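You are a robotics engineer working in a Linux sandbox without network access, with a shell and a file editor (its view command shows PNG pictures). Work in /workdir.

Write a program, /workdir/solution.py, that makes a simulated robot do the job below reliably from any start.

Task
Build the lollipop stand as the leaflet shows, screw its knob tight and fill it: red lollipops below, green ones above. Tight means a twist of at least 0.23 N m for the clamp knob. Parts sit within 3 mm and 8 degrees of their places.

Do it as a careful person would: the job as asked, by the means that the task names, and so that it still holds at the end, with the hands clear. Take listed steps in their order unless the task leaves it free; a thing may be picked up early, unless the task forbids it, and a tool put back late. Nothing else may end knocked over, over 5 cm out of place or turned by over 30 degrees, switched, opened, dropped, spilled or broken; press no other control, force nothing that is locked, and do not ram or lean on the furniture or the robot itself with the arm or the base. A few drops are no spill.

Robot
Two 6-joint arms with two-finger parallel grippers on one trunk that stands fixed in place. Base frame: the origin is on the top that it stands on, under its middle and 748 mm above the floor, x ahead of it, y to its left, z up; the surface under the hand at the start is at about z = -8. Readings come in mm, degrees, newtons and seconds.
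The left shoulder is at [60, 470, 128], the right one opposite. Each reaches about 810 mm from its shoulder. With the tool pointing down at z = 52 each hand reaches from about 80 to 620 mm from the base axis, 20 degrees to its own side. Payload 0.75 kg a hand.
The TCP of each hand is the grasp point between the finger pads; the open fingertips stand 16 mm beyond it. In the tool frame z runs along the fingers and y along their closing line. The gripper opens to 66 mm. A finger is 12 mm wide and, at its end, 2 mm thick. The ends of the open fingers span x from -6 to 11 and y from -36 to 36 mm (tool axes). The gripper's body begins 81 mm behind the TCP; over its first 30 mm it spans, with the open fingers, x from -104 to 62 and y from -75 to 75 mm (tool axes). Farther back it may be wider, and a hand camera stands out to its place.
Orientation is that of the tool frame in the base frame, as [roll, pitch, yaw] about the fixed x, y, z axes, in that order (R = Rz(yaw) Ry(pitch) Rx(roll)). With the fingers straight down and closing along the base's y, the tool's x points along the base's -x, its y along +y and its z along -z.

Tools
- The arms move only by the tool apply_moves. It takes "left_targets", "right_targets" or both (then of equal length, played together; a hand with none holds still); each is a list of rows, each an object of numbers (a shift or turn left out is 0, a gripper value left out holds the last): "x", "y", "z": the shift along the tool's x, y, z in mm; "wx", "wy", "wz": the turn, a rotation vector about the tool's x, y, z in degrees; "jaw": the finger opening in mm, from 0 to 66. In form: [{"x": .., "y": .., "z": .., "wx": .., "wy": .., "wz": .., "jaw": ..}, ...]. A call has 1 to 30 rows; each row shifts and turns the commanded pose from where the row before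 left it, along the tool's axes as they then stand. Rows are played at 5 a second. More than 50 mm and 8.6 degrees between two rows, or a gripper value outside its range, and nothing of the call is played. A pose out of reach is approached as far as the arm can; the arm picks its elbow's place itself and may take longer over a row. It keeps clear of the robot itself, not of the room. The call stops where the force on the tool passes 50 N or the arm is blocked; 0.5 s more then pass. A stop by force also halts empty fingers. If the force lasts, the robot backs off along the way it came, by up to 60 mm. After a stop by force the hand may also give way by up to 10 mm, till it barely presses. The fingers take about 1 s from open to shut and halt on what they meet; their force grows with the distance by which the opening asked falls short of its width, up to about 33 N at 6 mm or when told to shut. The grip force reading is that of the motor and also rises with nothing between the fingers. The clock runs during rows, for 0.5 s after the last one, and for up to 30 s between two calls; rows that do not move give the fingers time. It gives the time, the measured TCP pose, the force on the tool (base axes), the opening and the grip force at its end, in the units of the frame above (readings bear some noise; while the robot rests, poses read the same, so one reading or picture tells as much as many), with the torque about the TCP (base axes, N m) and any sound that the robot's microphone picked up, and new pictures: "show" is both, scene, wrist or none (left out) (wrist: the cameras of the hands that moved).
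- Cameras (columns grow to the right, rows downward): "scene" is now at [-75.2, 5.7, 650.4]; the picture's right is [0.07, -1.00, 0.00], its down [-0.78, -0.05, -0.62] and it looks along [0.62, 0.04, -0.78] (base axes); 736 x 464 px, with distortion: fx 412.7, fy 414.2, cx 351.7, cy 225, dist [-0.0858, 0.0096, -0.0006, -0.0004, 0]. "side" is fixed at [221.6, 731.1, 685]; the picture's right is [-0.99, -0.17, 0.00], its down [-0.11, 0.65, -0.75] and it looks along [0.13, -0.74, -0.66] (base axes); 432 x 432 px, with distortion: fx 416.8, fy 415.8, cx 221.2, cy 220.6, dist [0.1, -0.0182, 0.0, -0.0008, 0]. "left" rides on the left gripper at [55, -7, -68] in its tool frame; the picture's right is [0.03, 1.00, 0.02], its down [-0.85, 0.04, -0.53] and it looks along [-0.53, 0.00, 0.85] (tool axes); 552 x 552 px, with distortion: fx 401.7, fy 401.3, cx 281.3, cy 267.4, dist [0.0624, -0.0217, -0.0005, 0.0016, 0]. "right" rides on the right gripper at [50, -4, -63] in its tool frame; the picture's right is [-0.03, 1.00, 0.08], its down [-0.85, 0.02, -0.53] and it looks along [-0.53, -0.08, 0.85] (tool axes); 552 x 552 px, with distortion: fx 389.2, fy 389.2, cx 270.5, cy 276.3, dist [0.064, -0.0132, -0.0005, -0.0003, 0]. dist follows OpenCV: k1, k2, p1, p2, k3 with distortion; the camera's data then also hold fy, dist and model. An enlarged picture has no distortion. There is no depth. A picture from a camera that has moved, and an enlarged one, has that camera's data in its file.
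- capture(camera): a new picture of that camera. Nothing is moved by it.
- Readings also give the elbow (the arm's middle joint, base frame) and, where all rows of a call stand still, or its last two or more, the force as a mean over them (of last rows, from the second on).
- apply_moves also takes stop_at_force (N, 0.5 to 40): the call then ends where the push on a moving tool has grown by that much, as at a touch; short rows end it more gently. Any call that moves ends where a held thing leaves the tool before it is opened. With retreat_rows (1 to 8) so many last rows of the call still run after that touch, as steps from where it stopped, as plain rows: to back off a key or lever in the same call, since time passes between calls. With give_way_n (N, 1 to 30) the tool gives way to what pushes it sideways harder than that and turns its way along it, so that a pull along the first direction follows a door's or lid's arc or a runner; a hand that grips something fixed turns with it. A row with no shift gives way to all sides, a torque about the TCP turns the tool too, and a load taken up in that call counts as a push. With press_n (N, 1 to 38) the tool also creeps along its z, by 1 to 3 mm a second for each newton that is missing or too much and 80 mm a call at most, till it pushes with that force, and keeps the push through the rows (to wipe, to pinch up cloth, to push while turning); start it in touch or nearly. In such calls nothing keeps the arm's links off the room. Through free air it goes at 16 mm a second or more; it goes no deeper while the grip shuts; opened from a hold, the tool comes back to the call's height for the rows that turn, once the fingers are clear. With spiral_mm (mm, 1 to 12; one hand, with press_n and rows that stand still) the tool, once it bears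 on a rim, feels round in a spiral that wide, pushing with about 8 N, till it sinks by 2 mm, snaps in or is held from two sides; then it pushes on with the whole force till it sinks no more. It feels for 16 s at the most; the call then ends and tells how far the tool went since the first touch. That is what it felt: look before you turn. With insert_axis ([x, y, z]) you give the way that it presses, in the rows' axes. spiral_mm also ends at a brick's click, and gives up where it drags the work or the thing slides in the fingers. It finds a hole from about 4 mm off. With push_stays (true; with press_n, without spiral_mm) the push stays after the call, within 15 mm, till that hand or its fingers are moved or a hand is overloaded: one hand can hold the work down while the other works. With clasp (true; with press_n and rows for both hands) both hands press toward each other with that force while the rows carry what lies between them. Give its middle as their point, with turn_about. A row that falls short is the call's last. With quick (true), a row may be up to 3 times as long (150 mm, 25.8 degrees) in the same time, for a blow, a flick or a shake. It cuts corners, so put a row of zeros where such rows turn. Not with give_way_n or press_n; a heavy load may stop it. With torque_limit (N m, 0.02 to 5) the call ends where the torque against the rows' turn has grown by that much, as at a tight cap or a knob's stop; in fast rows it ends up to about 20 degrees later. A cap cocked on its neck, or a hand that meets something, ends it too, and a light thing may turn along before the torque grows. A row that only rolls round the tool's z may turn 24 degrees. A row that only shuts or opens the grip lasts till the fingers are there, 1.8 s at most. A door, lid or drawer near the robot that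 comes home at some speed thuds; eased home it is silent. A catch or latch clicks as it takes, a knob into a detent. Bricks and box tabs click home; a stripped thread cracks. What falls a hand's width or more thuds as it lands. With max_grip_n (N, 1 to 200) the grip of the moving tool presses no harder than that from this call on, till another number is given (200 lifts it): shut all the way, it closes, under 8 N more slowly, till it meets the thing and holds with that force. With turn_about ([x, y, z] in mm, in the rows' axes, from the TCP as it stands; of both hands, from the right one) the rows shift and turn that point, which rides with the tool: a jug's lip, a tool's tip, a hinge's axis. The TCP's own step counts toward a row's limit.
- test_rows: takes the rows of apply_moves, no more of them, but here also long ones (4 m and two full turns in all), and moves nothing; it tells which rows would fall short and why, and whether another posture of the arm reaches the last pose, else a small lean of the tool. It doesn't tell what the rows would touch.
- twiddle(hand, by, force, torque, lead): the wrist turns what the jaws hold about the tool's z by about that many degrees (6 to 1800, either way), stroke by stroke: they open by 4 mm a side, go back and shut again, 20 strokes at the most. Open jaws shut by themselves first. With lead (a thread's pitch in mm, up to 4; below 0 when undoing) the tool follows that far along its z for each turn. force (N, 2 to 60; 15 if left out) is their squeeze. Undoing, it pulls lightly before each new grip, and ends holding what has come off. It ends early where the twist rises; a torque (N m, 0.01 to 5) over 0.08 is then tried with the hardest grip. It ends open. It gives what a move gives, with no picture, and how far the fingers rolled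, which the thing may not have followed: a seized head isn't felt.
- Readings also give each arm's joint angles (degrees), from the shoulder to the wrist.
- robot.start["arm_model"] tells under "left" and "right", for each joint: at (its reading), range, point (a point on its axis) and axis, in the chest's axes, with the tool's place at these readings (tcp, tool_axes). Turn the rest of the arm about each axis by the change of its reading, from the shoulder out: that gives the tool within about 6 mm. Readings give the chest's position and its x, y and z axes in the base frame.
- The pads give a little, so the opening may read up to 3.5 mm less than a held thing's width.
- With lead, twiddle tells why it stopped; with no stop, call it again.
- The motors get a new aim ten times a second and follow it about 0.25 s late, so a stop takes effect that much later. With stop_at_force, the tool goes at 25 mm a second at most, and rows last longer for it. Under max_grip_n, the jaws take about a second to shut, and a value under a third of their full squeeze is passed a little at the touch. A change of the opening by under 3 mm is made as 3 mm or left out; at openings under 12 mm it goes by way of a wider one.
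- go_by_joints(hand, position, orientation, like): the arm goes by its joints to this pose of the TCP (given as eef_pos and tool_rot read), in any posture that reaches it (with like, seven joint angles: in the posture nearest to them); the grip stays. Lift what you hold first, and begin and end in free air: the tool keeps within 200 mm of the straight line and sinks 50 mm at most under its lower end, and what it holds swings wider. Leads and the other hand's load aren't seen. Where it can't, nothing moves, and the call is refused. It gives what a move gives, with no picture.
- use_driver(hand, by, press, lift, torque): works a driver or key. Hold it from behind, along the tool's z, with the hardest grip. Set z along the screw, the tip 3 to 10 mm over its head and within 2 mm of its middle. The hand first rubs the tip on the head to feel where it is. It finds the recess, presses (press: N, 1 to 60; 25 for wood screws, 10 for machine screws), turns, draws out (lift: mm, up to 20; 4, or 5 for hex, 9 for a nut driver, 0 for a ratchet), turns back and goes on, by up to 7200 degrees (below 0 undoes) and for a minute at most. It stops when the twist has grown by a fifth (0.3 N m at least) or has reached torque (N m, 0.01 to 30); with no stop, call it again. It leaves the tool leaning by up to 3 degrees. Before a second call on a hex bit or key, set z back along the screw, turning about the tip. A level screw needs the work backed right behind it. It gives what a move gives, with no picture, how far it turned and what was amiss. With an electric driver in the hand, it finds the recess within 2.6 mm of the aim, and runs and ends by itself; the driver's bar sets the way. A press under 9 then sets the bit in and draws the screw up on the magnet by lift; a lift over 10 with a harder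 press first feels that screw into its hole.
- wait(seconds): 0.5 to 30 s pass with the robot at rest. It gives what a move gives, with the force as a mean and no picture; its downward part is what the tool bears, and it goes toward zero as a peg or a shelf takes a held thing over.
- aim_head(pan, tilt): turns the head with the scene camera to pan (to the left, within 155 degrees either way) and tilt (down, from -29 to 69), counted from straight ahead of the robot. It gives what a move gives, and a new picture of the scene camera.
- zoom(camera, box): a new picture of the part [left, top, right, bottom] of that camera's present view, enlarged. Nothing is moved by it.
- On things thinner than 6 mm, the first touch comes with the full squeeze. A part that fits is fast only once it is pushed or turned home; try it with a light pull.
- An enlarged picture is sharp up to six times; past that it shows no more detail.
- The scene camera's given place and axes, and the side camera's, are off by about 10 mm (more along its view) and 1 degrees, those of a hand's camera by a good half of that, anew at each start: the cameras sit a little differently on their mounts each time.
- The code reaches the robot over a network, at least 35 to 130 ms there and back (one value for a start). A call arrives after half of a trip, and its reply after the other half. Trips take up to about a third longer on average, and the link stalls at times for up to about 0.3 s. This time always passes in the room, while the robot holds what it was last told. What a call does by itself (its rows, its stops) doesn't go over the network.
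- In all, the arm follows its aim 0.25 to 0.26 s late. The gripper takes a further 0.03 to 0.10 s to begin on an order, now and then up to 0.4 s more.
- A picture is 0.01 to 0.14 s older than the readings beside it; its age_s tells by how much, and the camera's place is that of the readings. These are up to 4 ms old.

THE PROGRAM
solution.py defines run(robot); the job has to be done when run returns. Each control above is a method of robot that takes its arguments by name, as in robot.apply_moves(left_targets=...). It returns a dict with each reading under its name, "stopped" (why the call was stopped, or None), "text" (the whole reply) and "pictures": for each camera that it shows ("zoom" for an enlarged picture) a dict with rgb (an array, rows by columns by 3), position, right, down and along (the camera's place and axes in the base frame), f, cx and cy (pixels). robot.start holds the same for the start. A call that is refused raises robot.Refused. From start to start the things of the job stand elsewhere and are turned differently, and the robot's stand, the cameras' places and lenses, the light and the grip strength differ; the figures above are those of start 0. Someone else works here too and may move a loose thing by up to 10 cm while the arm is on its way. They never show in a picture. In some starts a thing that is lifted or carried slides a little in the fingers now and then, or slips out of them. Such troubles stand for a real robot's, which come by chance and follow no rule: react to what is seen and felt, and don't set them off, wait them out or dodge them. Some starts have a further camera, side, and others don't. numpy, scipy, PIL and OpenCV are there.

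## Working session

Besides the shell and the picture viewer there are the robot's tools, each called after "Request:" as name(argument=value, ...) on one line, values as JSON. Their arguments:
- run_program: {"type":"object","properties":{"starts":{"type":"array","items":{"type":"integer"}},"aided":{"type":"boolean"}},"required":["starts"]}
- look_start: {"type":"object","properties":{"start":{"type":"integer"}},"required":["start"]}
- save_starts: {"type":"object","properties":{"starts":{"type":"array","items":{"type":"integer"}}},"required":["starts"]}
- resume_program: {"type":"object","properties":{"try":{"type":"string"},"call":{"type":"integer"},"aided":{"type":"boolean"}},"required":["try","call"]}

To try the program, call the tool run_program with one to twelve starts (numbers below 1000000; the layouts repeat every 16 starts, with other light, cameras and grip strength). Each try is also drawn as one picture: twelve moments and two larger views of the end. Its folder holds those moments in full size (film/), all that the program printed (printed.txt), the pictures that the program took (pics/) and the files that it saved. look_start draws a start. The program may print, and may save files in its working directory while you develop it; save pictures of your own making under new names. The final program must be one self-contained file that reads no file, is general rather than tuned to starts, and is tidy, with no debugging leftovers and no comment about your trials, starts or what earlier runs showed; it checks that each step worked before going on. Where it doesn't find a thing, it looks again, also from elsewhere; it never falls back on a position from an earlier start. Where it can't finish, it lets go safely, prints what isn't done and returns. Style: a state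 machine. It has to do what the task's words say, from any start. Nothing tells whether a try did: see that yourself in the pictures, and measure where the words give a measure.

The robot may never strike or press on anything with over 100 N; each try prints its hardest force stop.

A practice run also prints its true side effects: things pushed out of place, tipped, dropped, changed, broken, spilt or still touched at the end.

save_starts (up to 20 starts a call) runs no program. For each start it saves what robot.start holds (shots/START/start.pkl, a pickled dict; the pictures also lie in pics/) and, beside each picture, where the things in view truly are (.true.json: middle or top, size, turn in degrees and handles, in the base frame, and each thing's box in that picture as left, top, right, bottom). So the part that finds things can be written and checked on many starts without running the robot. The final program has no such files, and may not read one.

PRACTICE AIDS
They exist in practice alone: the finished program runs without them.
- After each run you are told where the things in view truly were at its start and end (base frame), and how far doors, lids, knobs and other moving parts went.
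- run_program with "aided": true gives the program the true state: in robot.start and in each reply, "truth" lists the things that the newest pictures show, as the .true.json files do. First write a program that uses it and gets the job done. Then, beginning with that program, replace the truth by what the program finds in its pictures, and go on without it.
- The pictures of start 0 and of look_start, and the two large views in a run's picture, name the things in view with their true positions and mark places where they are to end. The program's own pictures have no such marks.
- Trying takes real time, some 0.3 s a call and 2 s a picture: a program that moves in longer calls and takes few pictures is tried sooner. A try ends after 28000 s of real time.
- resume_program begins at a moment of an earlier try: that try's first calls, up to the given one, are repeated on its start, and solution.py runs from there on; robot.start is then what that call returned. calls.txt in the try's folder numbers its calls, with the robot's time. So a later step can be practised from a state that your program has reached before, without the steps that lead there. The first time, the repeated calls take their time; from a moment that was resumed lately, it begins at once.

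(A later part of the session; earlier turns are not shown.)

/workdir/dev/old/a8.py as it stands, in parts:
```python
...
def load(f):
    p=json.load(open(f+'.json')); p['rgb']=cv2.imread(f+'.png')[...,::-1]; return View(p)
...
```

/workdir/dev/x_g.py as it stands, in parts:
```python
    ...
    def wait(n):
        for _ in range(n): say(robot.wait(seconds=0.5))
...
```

Request:
resume_program(try="047_start166", call=147, aided=true)

```text
start 166: the program ran to its end; ended at 351 s after 178 calls; force stops 0; side effects: none; picture: runs/057_start166/film.png
truly, at the start (base frame, mm): large tier middle [233.0, 160.0, 8.0], turned 170.0 degrees; small tier middle [204.0, -205.0, 8.0], turned 130.0 degrees; spacer sleeve middle [359.0, -303.0, 14.0], turned 18.0 degrees; red lollipop middle [505.0, 265.0, 2.0], turned -97.0 degrees; green lollipop middle [408.0, 185.0, 6.0], turned 12.0 degrees; green lollipop middle [196.0, -9.0, 2.0], turned -134.0 degrees; red lollipop middle [429.0, 67.0, 2.0], turned -43.0 degrees; green lollipop middle [557.0, -262.0, 2.0], turned 80.0 degrees; red lollipop middle [120.0, -5.0, 2.0], turned -4.0 degrees; green lollipop middle [405.0, -64.0, 2.0], turned -34.0 degrees; red lollipop middle [288.0, -303.0, 2.0], turned 174.0 degrees; clamp knob middle [371.0, -438.0, 8.0], turned -94.0 degrees; lollipop stand foot middle [329.0, -78.0, 66.0], turned -128.0 degrees; lollipop holder middle [400.0, 97.0, 15.0], turned -156.0 degrees; lollipop holder middle [432.0, -268.0, 12.0], turned -83.0 degrees; leaflet middle [689.0, -52.0, 136.0], turned -87.0 degrees
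truly, at the end (base frame, mm): large tier middle [233.0, 160.0, 8.0], turned 170.0 degrees; small tier middle [204.0, -205.0, 8.0], turned 130.0 degrees; spacer sleeve middle [359.0, -303.0, 14.0], turned 18.0 degrees; red lollipop middle [505.0, 265.0, 2.0], turned -97.0 degrees; green lollipop middle [408.0, 185.0, 6.0], turned 12.0 degrees; green lollipop middle [196.0, -9.0, 2.0], turned -134.0 degrees; red lollipop middle [429.0, 67.0, 2.0], turned -43.0 degrees; green lollipop middle [557.0, -262.0, 2.0], turned 80.0 degrees; red lollipop middle [120.0, -5.0, 2.0], turned -4.0 degrees; green lollipop middle [405.0, -64.0, 2.0], turned -34.0 degrees; red lollipop middle [289.0, -303.0, 2.0], turned 173.0 degrees; lollipop holder middle [432.0, -268.0, 12.0], turned -83.0 degrees; lollipop stand foot middle [329.0, -78.0, 66.0], turned -128.0 degrees; lollipop holder middle [400.0, 97.0, 15.0], turned -156.0 degrees
[0.8] 38.2/0.1
steps: [1.3] 24.8/0.1 [1.3] 24.1/0.3 [0.7] 23.0/3.0 [1.7] 23.0/3.6 [2.6] 23.0/3.5
steps: [1.3] 24.1/0.0 [0.8] 23.4/2.0 [0.8] 23.4/2.0 [1.3] 22.7/5.0 [2.3] 22.7/4.4 [3.2] 22.7/5.3
steps: [1.3] 24.8/0.1 [1.3] 23.8/0.5 [0.8] 23.4/2.1 [1.3] 22.7/4.6 [2.3] 22.7/4.4 [3.2] 22.7/4.6
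steps: [1.2] 24.8/0.0 [1.3] 23.8/0.1 [1.2] 23.4/1.7 [1.2] 22.7/4.3 [2.2] 22.7/4.4 [3.2] 22.7/4.7
steps: [1.3] 24.8/0.0 [1.3] 23.8/0.2 [0.8] 23.4/1.9 [0.8] 22.7/4.6 [1.8] 22.7/4.5 [2.7] 22.7/3.9
steps: [1.2] 24.8/0.1 [1.2] 23.8/0.7 [1.3] 23.4/1.9 [0.8] 22.7/4.4 [1.8] 22.7/4.1 [2.7] 22.7/4.0
steps: [1.2] 24.8/0.1 [1.2] 23.8/1.0 [1.4] 23.4/1.9 [1.3] 22.7/4.5 [2.2] 22.7/3.9 [3.2] 22.7/4.0
steps: [0.8] 24.8/0.0 [0.8] 23.8/0.8 [0.8] 23.4/2.2 [1.2] 22.7/4.2 [2.2] 22.7/3.9 [3.2] 22.7/4.5
stopped in row 1 (right hand): the held thing left the tool; the commanded pose is now the measured one
steps: [0.8] 24.8/0.1 [0.8] 23.8/0.3 [1.2] 23.4/1.3 [0.7] 22.7/4.2 [1.0] 20.2/27.8! [2.0] 20.2/27.8 [3.0] 20.2/27.7
steps: [0.8] 24.1/0.0 [0.8] 23.4/0.9 [1.3] 22.7/1.5 [1.2] 22.3/2.9 [1.3] 21.6/6.0 [2.2] 21.6/6.4 [3.2] 21.6/6.1
steps: [1.2] 24.8/0.2 [1.2] 23.8/0.1 [1.3] 23.0/0.8 [1.3] 22.7/1.9 [1.2] 22.0/5.1 [2.3] 22.0/4.5 [3.3] 22.0/4.5
steps: [1.3] 24.8/0.1 [0.8] 24.1/0.0 [1.3] 22.7/1.9 [1.5] 22.3/2.3! [0.8] 20.5/28.5 [1.6] 20.2/28.1! [2.6] 20.2/28.5
```

```bash
cd /workdir/dev; cat > ../solution.py <<'E'
import numpy as np, json
def run(robot):
    S = "right"; R = np.random.default_rng(1); st = {"r": robot.start}; log = []
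    def note(r):
        x = (round(r["t"] - st["r"]["t"], 1), r[S + "_grip_width"], r[S + "_finger_force"], int(bool(r["stopped"]))); st["r"] = r; return x
    def go(*rows, **k): return note(robot.apply_moves(**{S + "_targets": list(rows)}, **k))
    z0 = robot.start[S + "_eef_pos"][2]
    for trial in range(260):
        cap = float(R.choice([200, 200, 200, 15, 9])); step = int(R.choice([3, 3, 4, 5, 9])); aim = R.uniform(20.5, 23.5)
        off = float(R.choice([-0.35, 0.1, 0.4] + [0.85, 0.65] * (step == 3))); pause = int(R.integers(2))
        a = go({"jaw": 37}, max_grip_n=200); b = go({"jaw": aim + step})
        seq = [go({"jaw": b[1] - step + off}, max_grip_n=cap)]
        if pause: seq.append(note(robot.wait(seconds=0.5)))
        dz = float(np.clip(st["r"][S + "_eef_pos"][2] - z0, -1, 1))
        seq.append(go({"z": -3}, {"z": 3 + round(dz * 0.5, 1)}))
        log.append(dict(cap=cap, step=step, off=off, pause=pause, a=a, b=b, seq=seq, z=st["r"][S + "_eef_pos"]))
    json.dump(log, open("log.json", "w"))
E
```

```text
(no output)
```

Request:
resume_program(try="047_start166", call=147, aided=true)

```text
start 166: the program ran to its end; ended at 1355 s after 1171 calls; force stops 0; side effects: none; picture: runs/058_start166/film.png
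truly, at the start (base frame, mm): large tier middle [233.0, 160.0, 8.0], turned 170.0 degrees; small tier middle [204.0, -205.0, 8.0], turned 130.0 degrees; spacer sleeve middle [359.0, -303.0, 14.0], turned 18.0 degrees; red lollipop middle [505.0, 265.0, 2.0], turned -97.0 degrees; green lollipop middle [408.0, 185.0, 6.0], turned 12.0 degrees; green lollipop middle [196.0, -9.0, 2.0], turned -134.0 degrees; red lollipop middle [429.0, 67.0, 2.0], turned -43.0 degrees; green lollipop middle [557.0, -262.0, 2.0], turned 80.0 degrees; red lollipop middle [120.0, -5.0, 2.0], turned -4.0 degrees; green lollipop middle [405.0, -64.0, 2.0], turned -34.0 degrees; red lollipop middle [288.0, -303.0, 2.0], turned 174.0 degrees; clamp knob middle [371.0, -438.0, 8.0], turned -94.0 degrees; lollipop stand foot middle [329.0, -78.0, 66.0], turned -128.0 degrees; lollipop holder middle [400.0, 97.0, 15.0], turned -156.0 degrees; lollipop holder middle [432.0, -268.0, 12.0], turned -83.0 degrees; leaflet middle [689.0, -52.0, 136.0], turned -87.0 degrees
truly, at the end (base frame, mm): large tier middle [233.0, 160.0, 8.0], turned 170.0 degrees; small tier middle [204.0, -205.0, 8.0], turned 130.0 degrees; spacer sleeve middle [359.0, -303.0, 14.0], turned 18.0 degrees; red lollipop middle [505.0, 265.0, 2.0], turned -97.0 degrees; green lollipop middle [408.0, 185.0, 6.0], turned 12.0 degrees; green lollipop middle [196.0, -9.0, 2.0], turned -134.0 degrees; red lollipop middle [429.0, 67.0, 2.0], turned -43.0 degrees; green lollipop middle [557.0, -262.0, 2.0], turned 80.0 degrees; red lollipop middle [120.0, -5.0, 2.0], turned -4.0 degrees; green lollipop middle [405.0, -64.0, 2.0], turned -34.0 degrees; red lollipop middle [285.0, -321.0, 6.0], turned 175.0 degrees; lollipop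 holder middle [432.0, -268.0, 12.0], turned -83.0 degrees; lollipop stand foot middle [329.0, -78.0, 66.0], turned -128.0 degrees
```

```bash
cd /workdir/dev; cat > t53.py <<'E'
import json,sys,collections,numpy as np
L=json.load(open('/workdir/runs/%s/log.json'%sys.argv[1]))
print(L[0]['z'],L[-1]['z'])
bad=lambda t: max(s[2] for s in t['seq'])>11.5 or any(s[3] for s in t['seq'])
for key in ('cap','step','off','pause'):
    c=collections.defaultdict(lambda:[0,0])
    for t in L:
        if t['seq'][-1][2]>1 and (key=='cap' or t['cap']==200): c[t[key]][0]+=bad(t); c[t[key]][1]+=1
    print(key,dict(sorted(c.items())))
for i,t in enumerate(L):
    if bad(t) and t['cap']==200: print(i,t['cap'],t['step'],t['off'],t['pause'],t['b'],*t['seq'])
E
python3 t53.py 058_start166
```

```text
[283.7, -338.6, 9.1] [279.4, -339.4, 10.3]
cap {9.0: [4, 10], 15.0: [3, 8], 200.0: [11, 31]}
step {3: [3, 13], 4: [3, 7], 5: [1, 4], 9: [4, 7]}
off {-0.35: [4, 8], 0.1: [6, 9], 0.4: [1, 7], 0.65: [0, 5], 0.85: [0, 2]}
pause {0: [3, 15], 1: [8, 16]}
0 200.0 4 -0.35 0 [1.0, 27.0, 0.2, 0] [1.0, 20.9, 26.1, 1] [1.0, 20.9, 25.7, 0]
2 200.0 9 0.1 1 [1.1, 30.2, 0.0, 0] [2.0, 22.7, 8.0, 1] [1.1, 22.0, 5.9, 0] [1.0, 22.0, 6.3, 0]
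7 200.0 3 -0.35 1 [0.9, 24.8, 0.0, 0] [1.6, 20.2, 28.4, 1] [1.1, 20.2, 28.1, 0] [0.9, 20.2, 28.3, 0]
10 200.0 4 0.1 1 [1.0, 25.2, 0.0, 0] [1.7, 20.2, 28.0, 1] [1.1, 20.2, 28.6, 0] [0.9, 20.2, 28.2, 0]
16 200.0 3 -0.35 1 [1.0, 25.6, 0.1, 0] [0.9, 20.5, 26.1, 0] [1.0, 20.2, 26.1, 0] [1.0, 20.2, 26.1, 0]
18 200.0 3 0.1 1 [1.0, 24.1, 0.0, 0] [1.2, 20.9, 28.3, 0] [1.1, 20.2, 28.4, 0] [0.9, 20.2, 28.4, 1]
24 200.0 9 0.1 1 [0.9, 30.6, 0.1, 0] [1.6, 20.2, 27.2, 1] [1.1, 20.2, 27.8, 0] [0.9, 20.2, 27.6, 0]
39 200.0 4 0.1 0 [0.9, 26.3, 0.2, 0] [1.3, 22.7, 1.0, 0] [1.5, 20.2, 24.9, 0]
44 200.0 9 -0.35 1 [0.8, 31.3, 0.0, 0] [1.1, 20.2, 26.2, 0] [1.1, 20.2, 26.5, 0] [0.9, 20.2, 25.9, 0]
50 200.0 9 0.4 0 [1.0, 30.2, 0.0, 0] [1.7, 20.2, 27.5, 1] [0.9, 20.2, 28.1, 0]
54 200.0 5 0.1 1 [1.0, 27.0, 0.0, 0] [1.2, 20.2, 24.8, 0] [1.1, 20.2, 24.5, 0] [0.9, 20.2, 25.3, 0]
```

```bash
cd /workdir/dev; python3 - <<'E'
import json
L=json.load(open('/workdir/runs/058_start166/log.json'))
R=[]
for i,t in enumerate(L[:62]):
    aim=t['b'][1]-t['step']; asked=aim+t['off']
    R.append((t['cap']!=200,asked,'%d cap %g step %d off %.2f aim %.1f asked %.2f '%(i,t['cap'],t['step'],t['off'],aim,asked)+' '.join('[%.1f]%.1f/%.1f%s'%(s[0],s[1],s[2],'!'*s[3]) for s in t['seq'])))
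for r in sorted(R): print(r[2])
E
```

```text
47 cap 200 step 4 off -0.35 aim 20.8 asked 20.45 [1.7]21.2/6.7 [0.9]21.2/6.8
38 cap 200 step 5 off -0.35 aim 20.9 asked 20.55 [1.0]21.2/7.7 [1.0]21.2/7.9
30 cap 200 step 5 off 0.10 aim 20.6 asked 20.70 [1.1]21.2/6.9 [1.0]21.6/7.0
61 cap 200 step 9 off 0.40 aim 20.5 asked 20.90 [1.0]20.9/1.4 [0.9]20.9/1.7
14 cap 200 step 4 off 0.10 aim 20.8 asked 20.90 [1.1]21.6/6.9 [1.1]21.6/6.3 [0.9]21.6/6.6
42 cap 200 step 3 off 0.40 aim 20.8 asked 21.20 [1.2]22.0/3.8 [1.0]22.0/4.1
18 cap 200 step 3 off 0.10 aim 21.1 asked 21.20 [1.2]20.9/28.3 [1.1]20.2/28.4 [0.9]20.2/28.4!
10 cap 200 step 4 off 0.10 aim 21.2 asked 21.30 [1.7]20.2/28.0! [1.1]20.2/28.6 [0.9]20.2/28.2
2 cap 200 step 9 off 0.10 aim 21.2 asked 21.30 [2.0]22.7/8.0! [1.1]22.0/5.9 [1.0]22.0/6.3
5 cap 200 step 4 off 0.10 aim 21.2 asked 21.30 [0.8]22.0/6.9 [1.0]22.0/7.2
7 cap 200 step 3 off -0.35 aim 21.8 asked 21.45 [1.6]20.2/28.4! [1.1]20.2/28.1 [0.9]20.2/28.3
50 cap 200 step 9 off 0.40 aim 21.2 asked 21.60 [1.7]20.2/27.5! [0.9]20.2/28.1
24 cap 200 step 9 off 0.10 aim 21.6 asked 21.70 [1.6]20.2/27.2! [1.1]20.2/27.8 [0.9]20.2/27.6
37 cap 200 step 3 off 0.65 aim 21.1 asked 21.75 [0.8]22.0/3.1 [1.0]22.0/3.6 [1.0]22.0/2.9
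31 cap 200 step 3 off 0.40 aim 21.5 asked 21.90 [0.8]22.3/2.9 [1.0]22.3/2.5
44 cap 200 step 9 off -0.35 aim 22.3 asked 21.95 [1.1]20.2/26.2 [1.1]20.2/26.5 [0.9]20.2/25.9
15 cap 200 step 4 off 0.40 aim 21.6 asked 22.00 [1.3]22.3/3.0 [1.0]22.3/2.3 [1.0]22.3/2.6
53 cap 200 step 9 off 0.40 aim 21.6 asked 22.00 [1.0]22.0/2.6 [1.0]22.0/1.7 [1.0]22.0/1.4
60 cap 200 step 5 off 0.40 aim 21.6 asked 22.00 [0.8]21.6/0.1 [1.0]21.6/0.1
54 cap 200 step 5 off 0.10 aim 22.0 asked 22.10 [1.2]20.2/24.8 [1.1]20.2/24.5 [0.9]20.2/25.3
16 cap 200 step 3 off -0.35 aim 22.6 asked 22.25 [0.9]20.5/26.1 [1.0]20.2/26.1 [1.0]20.2/26.1
58 cap 200 step 3 off -0.35 aim 22.6 asked 22.25 [1.3]22.3/0.1 [1.0]22.3/0.0
33 cap 200 step 5 off -0.35 aim 22.7 asked 22.35 [1.1]21.6/5.4 [1.0]21.6/5.2
39 cap 200 step 4 off 0.10 aim 22.3 asked 22.40 [1.3]22.7/1.0 [1.5]20.2/24.9
35 cap 200 step 3 off 0.65 aim 21.8 asked 22.45 [1.3]22.3/2.2 [1.0]22.3/2.0
43 cap 200 step 3 off 0.65 aim 21.8 asked 22.45 [1.3]22.3/2.1 [1.1]22.3/1.7 [0.9]22.3/1.5
41 cap 200 step 3 off 0.40 aim 22.2 asked 22.60 [0.8]22.7/1.3 [0.9]22.7/1.6
0 cap 200 step 4 off -0.35 aim 23.0 asked 22.65 [1.0]20.9/26.1! [1.0]20.9/25.7
11 cap 200 step 5 off 0.40 aim 22.4 asked 22.80 [0.8]23.4/0.0 [1.1]23.4/0.1 [0.9]23.4/0.1
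12 cap 200 step 3 off 0.65 aim 22.2 asked 22.85 [1.2]22.7/1.3 [1.0]22.7/2.0
22 cap 200 step 3 off 0.65 aim 22.2 asked 22.85 [1.0]22.7/1.6 [1.0]22.7/1.2 [1.0]22.7/2.0
29 cap 200 step 3 off 0.85 aim 22.2 asked 23.05 [1.3]22.7/1.5 [1.0]22.7/1.8
55 cap 200 step 3 off 0.85 aim 22.2 asked 23.05 [0.8]22.3/1.2 [1.1]22.3/1.1 [0.9]22.3/1.4
40 cap 200 step 4 off 0.40 aim 23.0 asked 23.40 [1.3]23.0/0.1 [1.0]23.0/0.1 [1.0]23.0/0.4
21 cap 200 step 5 off 0.40 aim 23.1 asked 23.50 [0.9]23.0/0.0 [1.0]23.0/0.1
27 cap 200 step 3 off 0.65 aim 22.9 asked 23.55 [0.8]23.0/0.9 [1.0]23.0/0.9
3 cap 200 step 3 off 0.65 aim 22.9 asked 23.55 [0.8]23.4/1.2 [1.1]23.4/0.7 [0.9]23.4/0.8
13 cap 200 step 3 off 0.85 aim 22.9 asked 23.75 [0.8]23.0/1.2 [1.1]23.0/1.3 [0.9]23.0/0.6
59 cap 200 step 4 off 0.40 aim 23.4 asked 23.80 [0.8]23.4/0.1 [1.0]23.4/0.0
23 cap 9 step 9 off -0.35 aim 20.9 asked 20.55 [1.1]21.6/6.4 [1.0]21.6/7.4
6 cap 9 step 3 off -0.35 aim 21.1 asked 20.75 [1.3]22.0/7.7 [1.0]22.0/7.5 [1.0]22.0/7.5
36 cap 15 step 9 off -0.35 aim 21.2 asked 20.85 [2.0]20.2/28.7! [1.0]20.2/28.4
28 cap 9 step 9 off 0.40 aim 20.9 asked 21.30 [1.1]20.5/28.4 [1.0]20.2/28.2 [0.9]20.2/28.6!
17 cap 15 step 5 off 0.10 aim 21.3 asked 21.40 [1.7]20.2/28.0! [1.1]20.2/28.2 [1.0]20.2/28.3!
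20 cap 15 step 3 off 0.65 aim 20.8 asked 21.45 [1.5]20.2/27.8! [1.1]20.2/27.7 [0.9]20.2/27.7
51 cap 15 step 9 off 0.40 aim 21.2 asked 21.60 [1.0]22.0/2.6 [1.0]22.0/3.2 [1.0]22.0/3.0
9 cap 9 step 3 off 0.10 aim 21.5 asked 21.60 [1.6]20.2/27.9! [1.1]20.2/28.2 [1.0]20.2/28.3
46 cap 9 step 5 off 0.10 aim 21.6 asked 21.70 [2.2]22.0/4.7! [1.0]22.0/4.3
8 cap 15 step 9 off -0.35 aim 22.3 asked 21.95 [1.0]23.4/0.0 [1.0]23.4/0.0 [1.0]23.4/0.0
45 cap 15 step 5 off 0.10 aim 22.0 asked 22.10 [1.2]21.6/5.5 [1.3]21.6/5.6 [0.9]21.6/6.4
26 cap 9 step 9 off -0.35 aim 22.7 asked 22.35 [1.1]22.0/5.1 [1.1]22.0/5.9 [1.0]22.0/5.7
34 cap 9 step 9 off -0.35 aim 22.7 asked 22.35 [1.0]22.0/5.5 [1.0]21.6/5.6 [1.0]21.6/5.2
1 cap 9 step 9 off 0.40 aim 22.0 asked 22.40 [1.0]22.3/5.7 [1.1]22.3/5.8!
25 cap 9 step 3 off 0.40 aim 22.2 asked 22.60 [1.2]22.7/1.3 [1.1]22.7/1.6 [0.9]22.7/1.3
19 cap 15 step 9 off -0.35 aim 23.0 asked 22.65 [1.6]22.7/2.3 [1.0]22.7/2.1
48 cap 9 step 4 off 0.40 aim 22.3 asked 22.70 [1.3]23.4/0.0 [0.9]23.4/0.1
49 cap 9 step 5 off 0.40 aim 22.4 asked 22.80 [0.9]24.5/0.1 [1.0]24.5/0.0
52 cap 15 step 3 off 0.65 aim 22.2 asked 22.85 [1.3]22.7/1.9 [1.0]22.3/1.6
4 cap 9 step 3 off -0.35 aim 23.3 asked 22.95 [1.2]22.3/5.3 [1.0]22.3/5.7
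32 cap 15 step 3 off 0.85 aim 22.2 asked 23.05 [0.8]22.7/1.6 [0.9]22.7/1.6
57 cap 9 step 3 off 0.85 aim 22.6 asked 23.45 [1.3]22.3/0.7 [0.9]22.3/0.6
56 cap 9 step 3 off 0.85 aim 23.3 asked 24.15 [0.8]23.4/0.1 [1.0]23.4/0.0 [1.1]23.4/0.0
```

```bash
cd /workdir/dev; cat > x_p.py <<'E'
import numpy as np, json
def run(robot):
    S = "right"; R = np.random.default_rng(SEED); st = {"r": robot.start}; log = []
    def note(r):
        x = (round(r["t"] - st["r"]["t"], 1), r[S + "_grip_width"], r[S + "_finger_force"], int(bool(r["stopped"]))); st["r"] = r; return x
    def go(*rows, **k): return note(robot.apply_moves(**{S + "_targets": list(rows)}, **k))
    def touch(w):
        for i in range(9):
            go({"jaw": w + 8 - i}, max_grip_n=200); b = go({"jaw": w + 3 - i}); c = go({"jaw": b[1] - 2.15})
            if c[2] > 0.45: return c[1] + c[2] * SOFT
        return w - 9
    w = touch(W + 2)
    for trial in range(N):
        cap = float(R.choice(CAPS)); pre = w + R.choice(PRE) + R.integers(3)
        go({"jaw": pre + 5}); b = go({"jaw": pre})
        seq = [go({"jaw": 0}, max_grip_n=cap), note(robot.wait(seconds=0.5))]
        go({"jaw": w + 12})
        w2 = touch(w + 0.3)
        print("cap %g touch %.1f gap %.1f first %.1f" % (cap, w, b[1] - w, (w - b[1]) % 3), *['[%.1f]%.1f/%.1f%s' % (s[0], s[1] - w, s[2], '!' * s[3]) for s in seq], "dent %.1f" % (w - w2))
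        w = w2
E
(echo 'SEED=1; W=25.7; SOFT=0.55; N=24; CAPS=[3]; PRE=[3.5]'; cat x_p.py) > ../solution.py
```

```text
(no output)
```

Request:
resume_program(try="047_start119", call=151, aided=true)

```text
start 119: the program ran to its end; ended at 510 s after 315 calls; force stops 0; side effects: ls red broken; ls red is still touched; picture: runs/059_start119/film.png
truly, at the start (base frame, mm): large tier middle [157.0, 258.0, 9.0], turned 68.0 degrees; small tier middle [284.0, -103.0, 9.0], turned -99.0 degrees; spacer sleeve middle [307.0, -244.0, 16.0], turned 158.0 degrees; red lollipop middle [404.0, 244.0, 22.0], turned -49.0 degrees; green lollipop middle [359.0, 86.0, 3.0], turned 37.0 degrees; green lollipop middle [369.0, 479.0, 3.0], turned -77.0 degrees; red lollipop middle [464.0, 319.0, 3.0], turned -117.0 degrees; green lollipop middle [86.0, -43.0, 3.0], turned 24.0 degrees; red lollipop middle [371.0, 66.0, 9.0], turned -73.0 degrees; green lollipop middle [392.0, -253.0, 3.0], turned 154.0 degrees; red lollipop middle [263.0, -352.0, 3.0], turned -124.0 degrees; clamp knob middle [193.0, -109.0, 9.0], turned 174.0 degrees; lollipop stand foot middle [277.0, 44.0, 74.0], turned -124.0 degrees; lollipop holder middle [415.0, -163.0, 18.0], turned -70.0 degrees; lollipop holder middle [374.0, 254.0, 14.0], turned -85.0 degrees; leaflet middle [634.0, 155.0, 133.0], turned -81.0 degrees
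truly, at the end (base frame, mm): large tier middle [157.0, 258.0, 9.0], turned 68.0 degrees; small tier middle [284.0, -103.0, 9.0], turned -99.0 degrees; spacer sleeve middle [307.0, -244.0, 16.0], turned 158.0 degrees; red lollipop middle [404.0, 244.0, 22.0], turned -49.0 degrees; green lollipop middle [359.0, 86.0, 3.0], turned 37.0 degrees; green lollipop middle [369.0, 479.0, 3.0], turned -77.0 degrees; red lollipop middle [464.0, 319.0, 3.0], turned -117.0 degrees; green lollipop middle [86.0, -43.0, 3.0], turned 24.0 degrees; red lollipop middle [371.0, 66.0, 9.0], turned -73.0 degrees; green lollipop middle [392.0, -253.0, 3.0], turned 154.0 degrees; red lollipop middle [259.0, -350.0, 4.0], turned -124.0 degrees; clamp knob middle [193.0, -109.0, 9.0], turned 174.0 degrees; lollipop holder middle [415.0, -163.0, 18.0], turned -70.0 degrees; lollipop holder middle [374.0, 254.0, 14.0], turned -85.0 degrees; lollipop stand foot middle [277.0, 44.0, 74.0], turned -124.0 degrees
cap 3 touch 26.9 gap 4.3 first 1.7 [1.2]-1.9/2.5 [1.1]-1.9/1.9 dent 0.1
cap 3 touch 26.8 gap 4.3 first 1.7 [1.2]-2.0/2.6 [1.1]-2.0/2.2 dent 0.3
cap 3 touch 26.4 gap 5.6 first 0.4 [1.2]-1.6/10.2 [1.1]-2.5/2.2 dent 0.8
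cap 3 touch 25.6 gap 5.5 first 0.5 [2.1]-1.4/2.5 [1.0]-1.4/2.1 dent -0.2
cap 3 touch 25.8 gap 3.6 first 2.4 [1.8]-2.8/2.0 [1.1]-2.8/2.9 dent 1.2
cap 3 touch 24.6 gap 3.6 first 2.4 [1.9]-2.9/2.9 [1.1]-2.8/3.6 dent 1.2
cap 3 touch 23.4 gap 5.6 first 0.4 [2.1]-2.1/3.7 [1.1]-2.1/3.2 dent -0.3
cap 3 touch 23.7 gap 5.7 first 0.3 [2.0]-2.6/9.2 [1.1]-2.3/3.0 dent 0.4
cap 3 touch 23.4 gap 3.3 first 2.7 [1.7]-3.2/3.4 [1.1]-3.2/3.7 dent 1.8
cap 3 touch 21.6 gap 3.8 first 2.2 [1.2]-1.4/4.0 [1.1]-1.4/3.7 dent -0.3
cap 3 touch 21.8 gap 5.6 first 0.4 [1.7]-1.9/2.6 [1.1]-1.8/3.4 dent 0.3
cap 3 touch 21.6 gap 4.7 first 1.3 [1.7]-1.4/2.3 [1.0]-1.4/2.6 dent 0.0
cap 3 touch 21.5 gap 3.1 first 2.9 [1.5]-1.7/3.1 [1.1]-1.7/3.1 dent 0.3
cap 3 touch 21.3 gap 5.1 first 0.9 [1.2]-1.1/1.8 [1.0]-1.1/1.7 dent -0.2
cap 3 touch 21.4 gap 3.2 first 2.8 [1.5]-2.9/11.2 [1.1]-2.5/3.1 dent 0.8
cap 3 touch 20.6 gap 4.5 first 1.5 [1.2]-1.5/2.8 [1.0]-1.6/2.6 dent -0.2
cap 3 touch 20.8 gap 4.9 first 1.1 [1.2]-1.6/2.2 [1.0]-1.6/2.2 dent 0.1
cap 3 touch 20.8 gap 4.6 first 1.4 [1.2]-1.7/2.5 [1.1]-1.7/2.0 dent 0.4
cap 3 touch 20.4 gap 3.3 first 2.7 [1.5]-1.5/2.9 [1.0]-1.5/3.2 dent 0.0
cap 3 touch 20.3 gap 3.8 first 2.2 [1.1]-1.3/2.8 [1.1]-1.4/3.0 dent 0.3
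cap 3 touch 20.0 gap 5.5 first 0.5 [1.0]-1.7/9.5 [1.1]-1.3/2.0 dent -0.4
cap 3 touch 20.4 gap 5.3 first 0.7 [1.1]-1.0/1.5 [1.1]-2.2/8.8 dent 0.4
cap 3 touch 20.1 gap 5.4 first 0.6 [1.7]-1.8/3.2 [1.1]-1.8/3.1 dent -0.1
cap 3 touch 20.1 gap 4.3 first 1.7 [1.2]-1.6/3.2 [1.1]-1.6/3.5 dent 0.0
```

```bash
cd /workdir/dev; sed -i 's|go({"jaw": pre + 5}); b = go({"jaw": pre})|go({"jaw": pre + 8}); b = go({"jaw": pre + 3}); b = go({"jaw": b[1] - 2.15})|' x_p.py; (echo 'SEED=2; W=25.7; SOFT=0.55; N=24; CAPS=[3]; PRE=[-1.3, 1.5]'; cat x_p.py) > ../solution.py
```

```text
(no output)
```

Request:
resume_program(try="047_start119", call=151, aided=true)

```text
start 119: the program ran to its end; ended at 540 s after 339 calls; force stops 0; side effects: ls red broken; ls red is still touched; picture: runs/060_start119/film.png
truly, at the start (base frame, mm): large tier middle [157.0, 258.0, 9.0], turned 68.0 degrees; small tier middle [284.0, -103.0, 9.0], turned -99.0 degrees; spacer sleeve middle [307.0, -244.0, 16.0], turned 158.0 degrees; red lollipop middle [404.0, 244.0, 22.0], turned -49.0 degrees; green lollipop middle [359.0, 86.0, 3.0], turned 37.0 degrees; green lollipop middle [369.0, 479.0, 3.0], turned -77.0 degrees; red lollipop middle [464.0, 319.0, 3.0], turned -117.0 degrees; green lollipop middle [86.0, -43.0, 3.0], turned 24.0 degrees; red lollipop middle [371.0, 66.0, 9.0], turned -73.0 degrees; green lollipop middle [392.0, -253.0, 3.0], turned 154.0 degrees; red lollipop middle [263.0, -352.0, 3.0], turned -124.0 degrees; clamp knob middle [193.0, -109.0, 9.0], turned 174.0 degrees; lollipop stand foot middle [277.0, 44.0, 74.0], turned -124.0 degrees; lollipop holder middle [415.0, -163.0, 18.0], turned -70.0 degrees; lollipop holder middle [374.0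, 254.0, 14.0], turned -85.0 degrees; leaflet middle [634.0, 155.0, 133.0], turned -81.0 degrees
truly, at the end (base frame, mm): large tier middle [157.0, 258.0, 9.0], turned 68.0 degrees; small tier middle [284.0, -103.0, 9.0], turned -99.0 degrees; spacer sleeve middle [307.0, -244.0, 16.0], turned 158.0 degrees; red lollipop middle [404.0, 244.0, 22.0], turned -49.0 degrees; green lollipop middle [359.0, 86.0, 3.0], turned 37.0 degrees; green lollipop middle [369.0, 479.0, 3.0], turned -77.0 degrees; red lollipop middle [464.0, 319.0, 3.0], turned -117.0 degrees; green lollipop middle [86.0, -43.0, 3.0], turned 24.0 degrees; red lollipop middle [371.0, 66.0, 9.0], turned -73.0 degrees; green lollipop middle [392.0, -253.0, 3.0], turned 154.0 degrees; red lollipop middle [259.0, -351.0, 4.0], turned -124.0 degrees; clamp knob middle [193.0, -109.0, 9.0], turned 174.0 degrees; lollipop holder middle [415.0, -163.0, 18.0], turned -70.0 degrees; lollipop holder middle [374.0, 254.0, 14.0], turned -85.0 degrees; lollipop stand foot middle [277.0, 44.0, 74.0], turned -124.0 degrees
cap 3 touch 26.1 gap 1.5 first 1.5 [1.0]-1.7/2.7 [1.1]-1.7/3.2 dent -0.0
cap 3 touch 26.1 gap -0.9 first 0.9 [1.6]-4.0/2.6 [1.0]-3.7/3.1 dent 1.9
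cap 3 touch 24.3 gap 0.1 first 2.9 [1.5]-1.5/1.8 [1.0]-1.5/2.2 dent 0.0
cap 3 touch 24.2 gap -1.1 first 1.1 [1.3]-4.0/10.9 [1.1]-3.7/3.6 dent 2.1
cap 3 touch 22.1 gap -0.3 first 0.3 [1.5]-1.7/2.6 [1.1]-1.7/2.7 dent 0.1
cap 3 touch 22.0 gap 3.6 first 2.4 [1.7]-2.9/3.2 [1.1]-2.5/3.1 dent 0.7
cap 3 touch 21.3 gap 1.5 first 1.5 [1.0]-1.5/3.2 [1.0]-1.5/3.1 dent -0.3
cap 3 touch 21.6 gap 1.4 first 1.6 [1.0]-1.7/3.2 [1.1]-1.7/3.3 dent -0.2
cap 3 touch 21.8 gap 1.7 first 1.3 [1.0]-1.6/2.1 [1.1]-1.6/1.6 dent 0.4
cap 3 touch 21.4 gap -0.6 first 0.6 [1.3]-2.4/3.1 [1.1]-2.3/3.9 dent 0.6
cap 3 touch 20.8 gap -0.3 first 0.3 [5.6]-0.9/1.5 [1.1]-0.9/0.8 dent 0.3
cap 3 touch 20.5 gap -0.7 first 0.7 [1.3]-1.3/2.3 [1.1]-1.3/2.6 dent 0.0
cap 3 touch 20.5 gap 2.3 first 0.7 [0.9]-0.9/2.9 [1.1]-1.0/1.7 dent -0.2
cap 3 touch 20.7 gap 3.4 first 2.6 [1.7]-1.8/3.6 [1.1]-1.8/2.8 dent 0.7
cap 3 touch 20.1 gap 2.4 first 0.6 [0.9]-0.9/1.8 [1.1]-0.9/2.1 dent -0.0
cap 3 touch 20.1 gap -0.3 first 0.3 [1.5]-2.0/3.3 [1.0]-2.0/3.9 dent 0.0
cap 3 touch 20.1 gap 3.3 first 2.7 [1.2]-1.6/2.9 [1.1]-1.8/3.3 dent -0.1
cap 3 touch 20.2 gap 3.3 first 2.7 [1.7]-2.0/3.3 [1.1]-2.0/3.3 dent 0.2
cap 3 touch 20.0 gap -0.4 first 0.4 [1.4]-2.4/3.8 [1.1]-2.4/2.9 dent 0.6
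cap 3 touch 19.4 gap -1.1 first 1.1 [1.4]-2.1/3.5 [1.1]-2.1/3.3 dent 0.2
cap 3 touch 19.2 gap -0.4 first 0.4 [1.7]-2.6/4.5 [1.1]-2.6/4.5 dent 0.9
cap 3 touch 18.4 gap 2.7 first 0.3 [0.9]-0.8/1.7 [1.1]-0.8/2.0 dent 0.0
cap 3 touch 18.4 gap 3.6 first 2.4 [1.7]-1.5/3.1 [1.1]-1.5/3.7 dent -0.4
cap 3 touch 18.8 gap 3.8 first 2.2 [1.2]-2.0/4.0 [1.1]-2.0/3.9 dent 0.4
```

```bash
cd /workdir/dev; grep -n "==\|!" /tmp/holds.txt | grep -B1 "!" | cut -c1-200; for r in 033 034 042; do echo "## $r"; cat ../runs/${r}_*/printed.txt | grep -v "knob is tight\|is built" | cut -c1-110 | sort | uniq -c; grep -h stirred ../runs/${r}_*/trace.txt | wc -l; done
```

```text
187:== /workdir/runs/042_start119
188:155 red l 25.6 dur 2.0 0.7/0.8 -25.6/19.1!
199:1245 green r 25.1 dur 2.0 0.6/2.4 0.5/2.2 0.5/2.0 0.5/2.4 0.5/2.3 -25.1/0.0!
203:== /workdir/runs/042_start15
211:1120 green l 23.7 dur 1.9 0.4/2.9 0.4/2.7 0.4/2.8 0.1/0.1 0.1/0.8 0.1/1.2 -23.7/0.1!
--
235:== /workdir/runs/042_start164
247:1220 green l 25.0 dur 1.2 0.2/3.1 -16.3/0.0! -25.0/26.2 -25.0/25.7 -25.0/25.7
--
270:== /workdir/runs/042_start172
274:856 red l 24.5 dur 1.8 2.3/1.5 2.3/1.7 2.3/2.3 2.3/2.2 2.3/1.6 2.3/2.3 -11.3/0.1!
276:931 red l 24.5 dur 1.8 2.3/2.1 2.3/2.0 2.3/1.1 -18.1/0.0! -24.5/2.8 -24.5/2.4 -24.5/2.9 -24.5/2.9
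278:1012 red r 24.5 dur 1.2 1.9/9.7 1.9/3.4 1.9/3.5 1.9/3.3 1.9/3.4 1.9/3.5 1.9/3.2 1.9/3.6 1.9/3.8 1.9/3.7 1.9/3.4 1.9/3.6 1.9/3.5 1.9/3.2 1.9/3.2 -1.1/1.9! -1.1/2.4 -1.1/2.3 -19.3/0.1! -24.5/10.7 -2
## 033
      1 Not done: green
      2 Setback in pick: the fingers did not close on the green
      1 Setback in pick: the fingers did not close on the red
      1 Setback in pick: the right arm stopped: stopped in row 6 (right hand): the held thing left the tool; the comma
     10 Setback in plan: no hand can take the green where it lies
      1 The small tier has slipped out of the fingers.
4
## 034
      1 Setback in pick: the fingers did not close on the red
5
## 042
      1 Not done: red, green, green, green, green
      1 Setback in aim: the left arm stopped: stopped in row 5 (left hand): the held thing left the tool; the commande
      1 Setback in aim: the right arm stopped: stopped in row 8 (right hand): the held thing left the tool; the comman
      1 Setback in insert: the left arm stopped: stopped in row 7 (left hand): the held thing left the tool; the comma
      1 Setback in insert: the left arm stopped: stopped in row 8 (left hand): the held thing left the tool; the comma
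      1 Setback in insert: the right arm stopped: stopped in row 6 (right hand): the held thing left the tool; the com
      1 Setback in look: the right arm stopped: stopped in row 18 (right hand): the held thing left the tool; the comm
      6 Setback in pick: the fingers did not close on the green
      4 Setback in pick: the fingers did not close on the red
      1 Setback in pick: the green is no longer where it was
      3 Setback in pick: the large tier is no longer where it was
      1 Setback in pick: the left arm stopped: stopped in row 6 (left hand): the held thing left the tool; the command
      1 Setback in pick: the left arm stopped: stopped in row 7 (left hand): the held thing left the tool; the command
      1 Setback in pick: the sleeve is no longer where it was
      9 Setback in plan: no hand can take the red where it lies
      1 Setback in verify: the green is not to be seen at its seat
      1 Setback in verify: the red is not to be seen at its seat
      1 The green has slid in the fingers.
      3 The green has slipped out of the fingers.
      4 The red has slipped out of the fingers.
2
```

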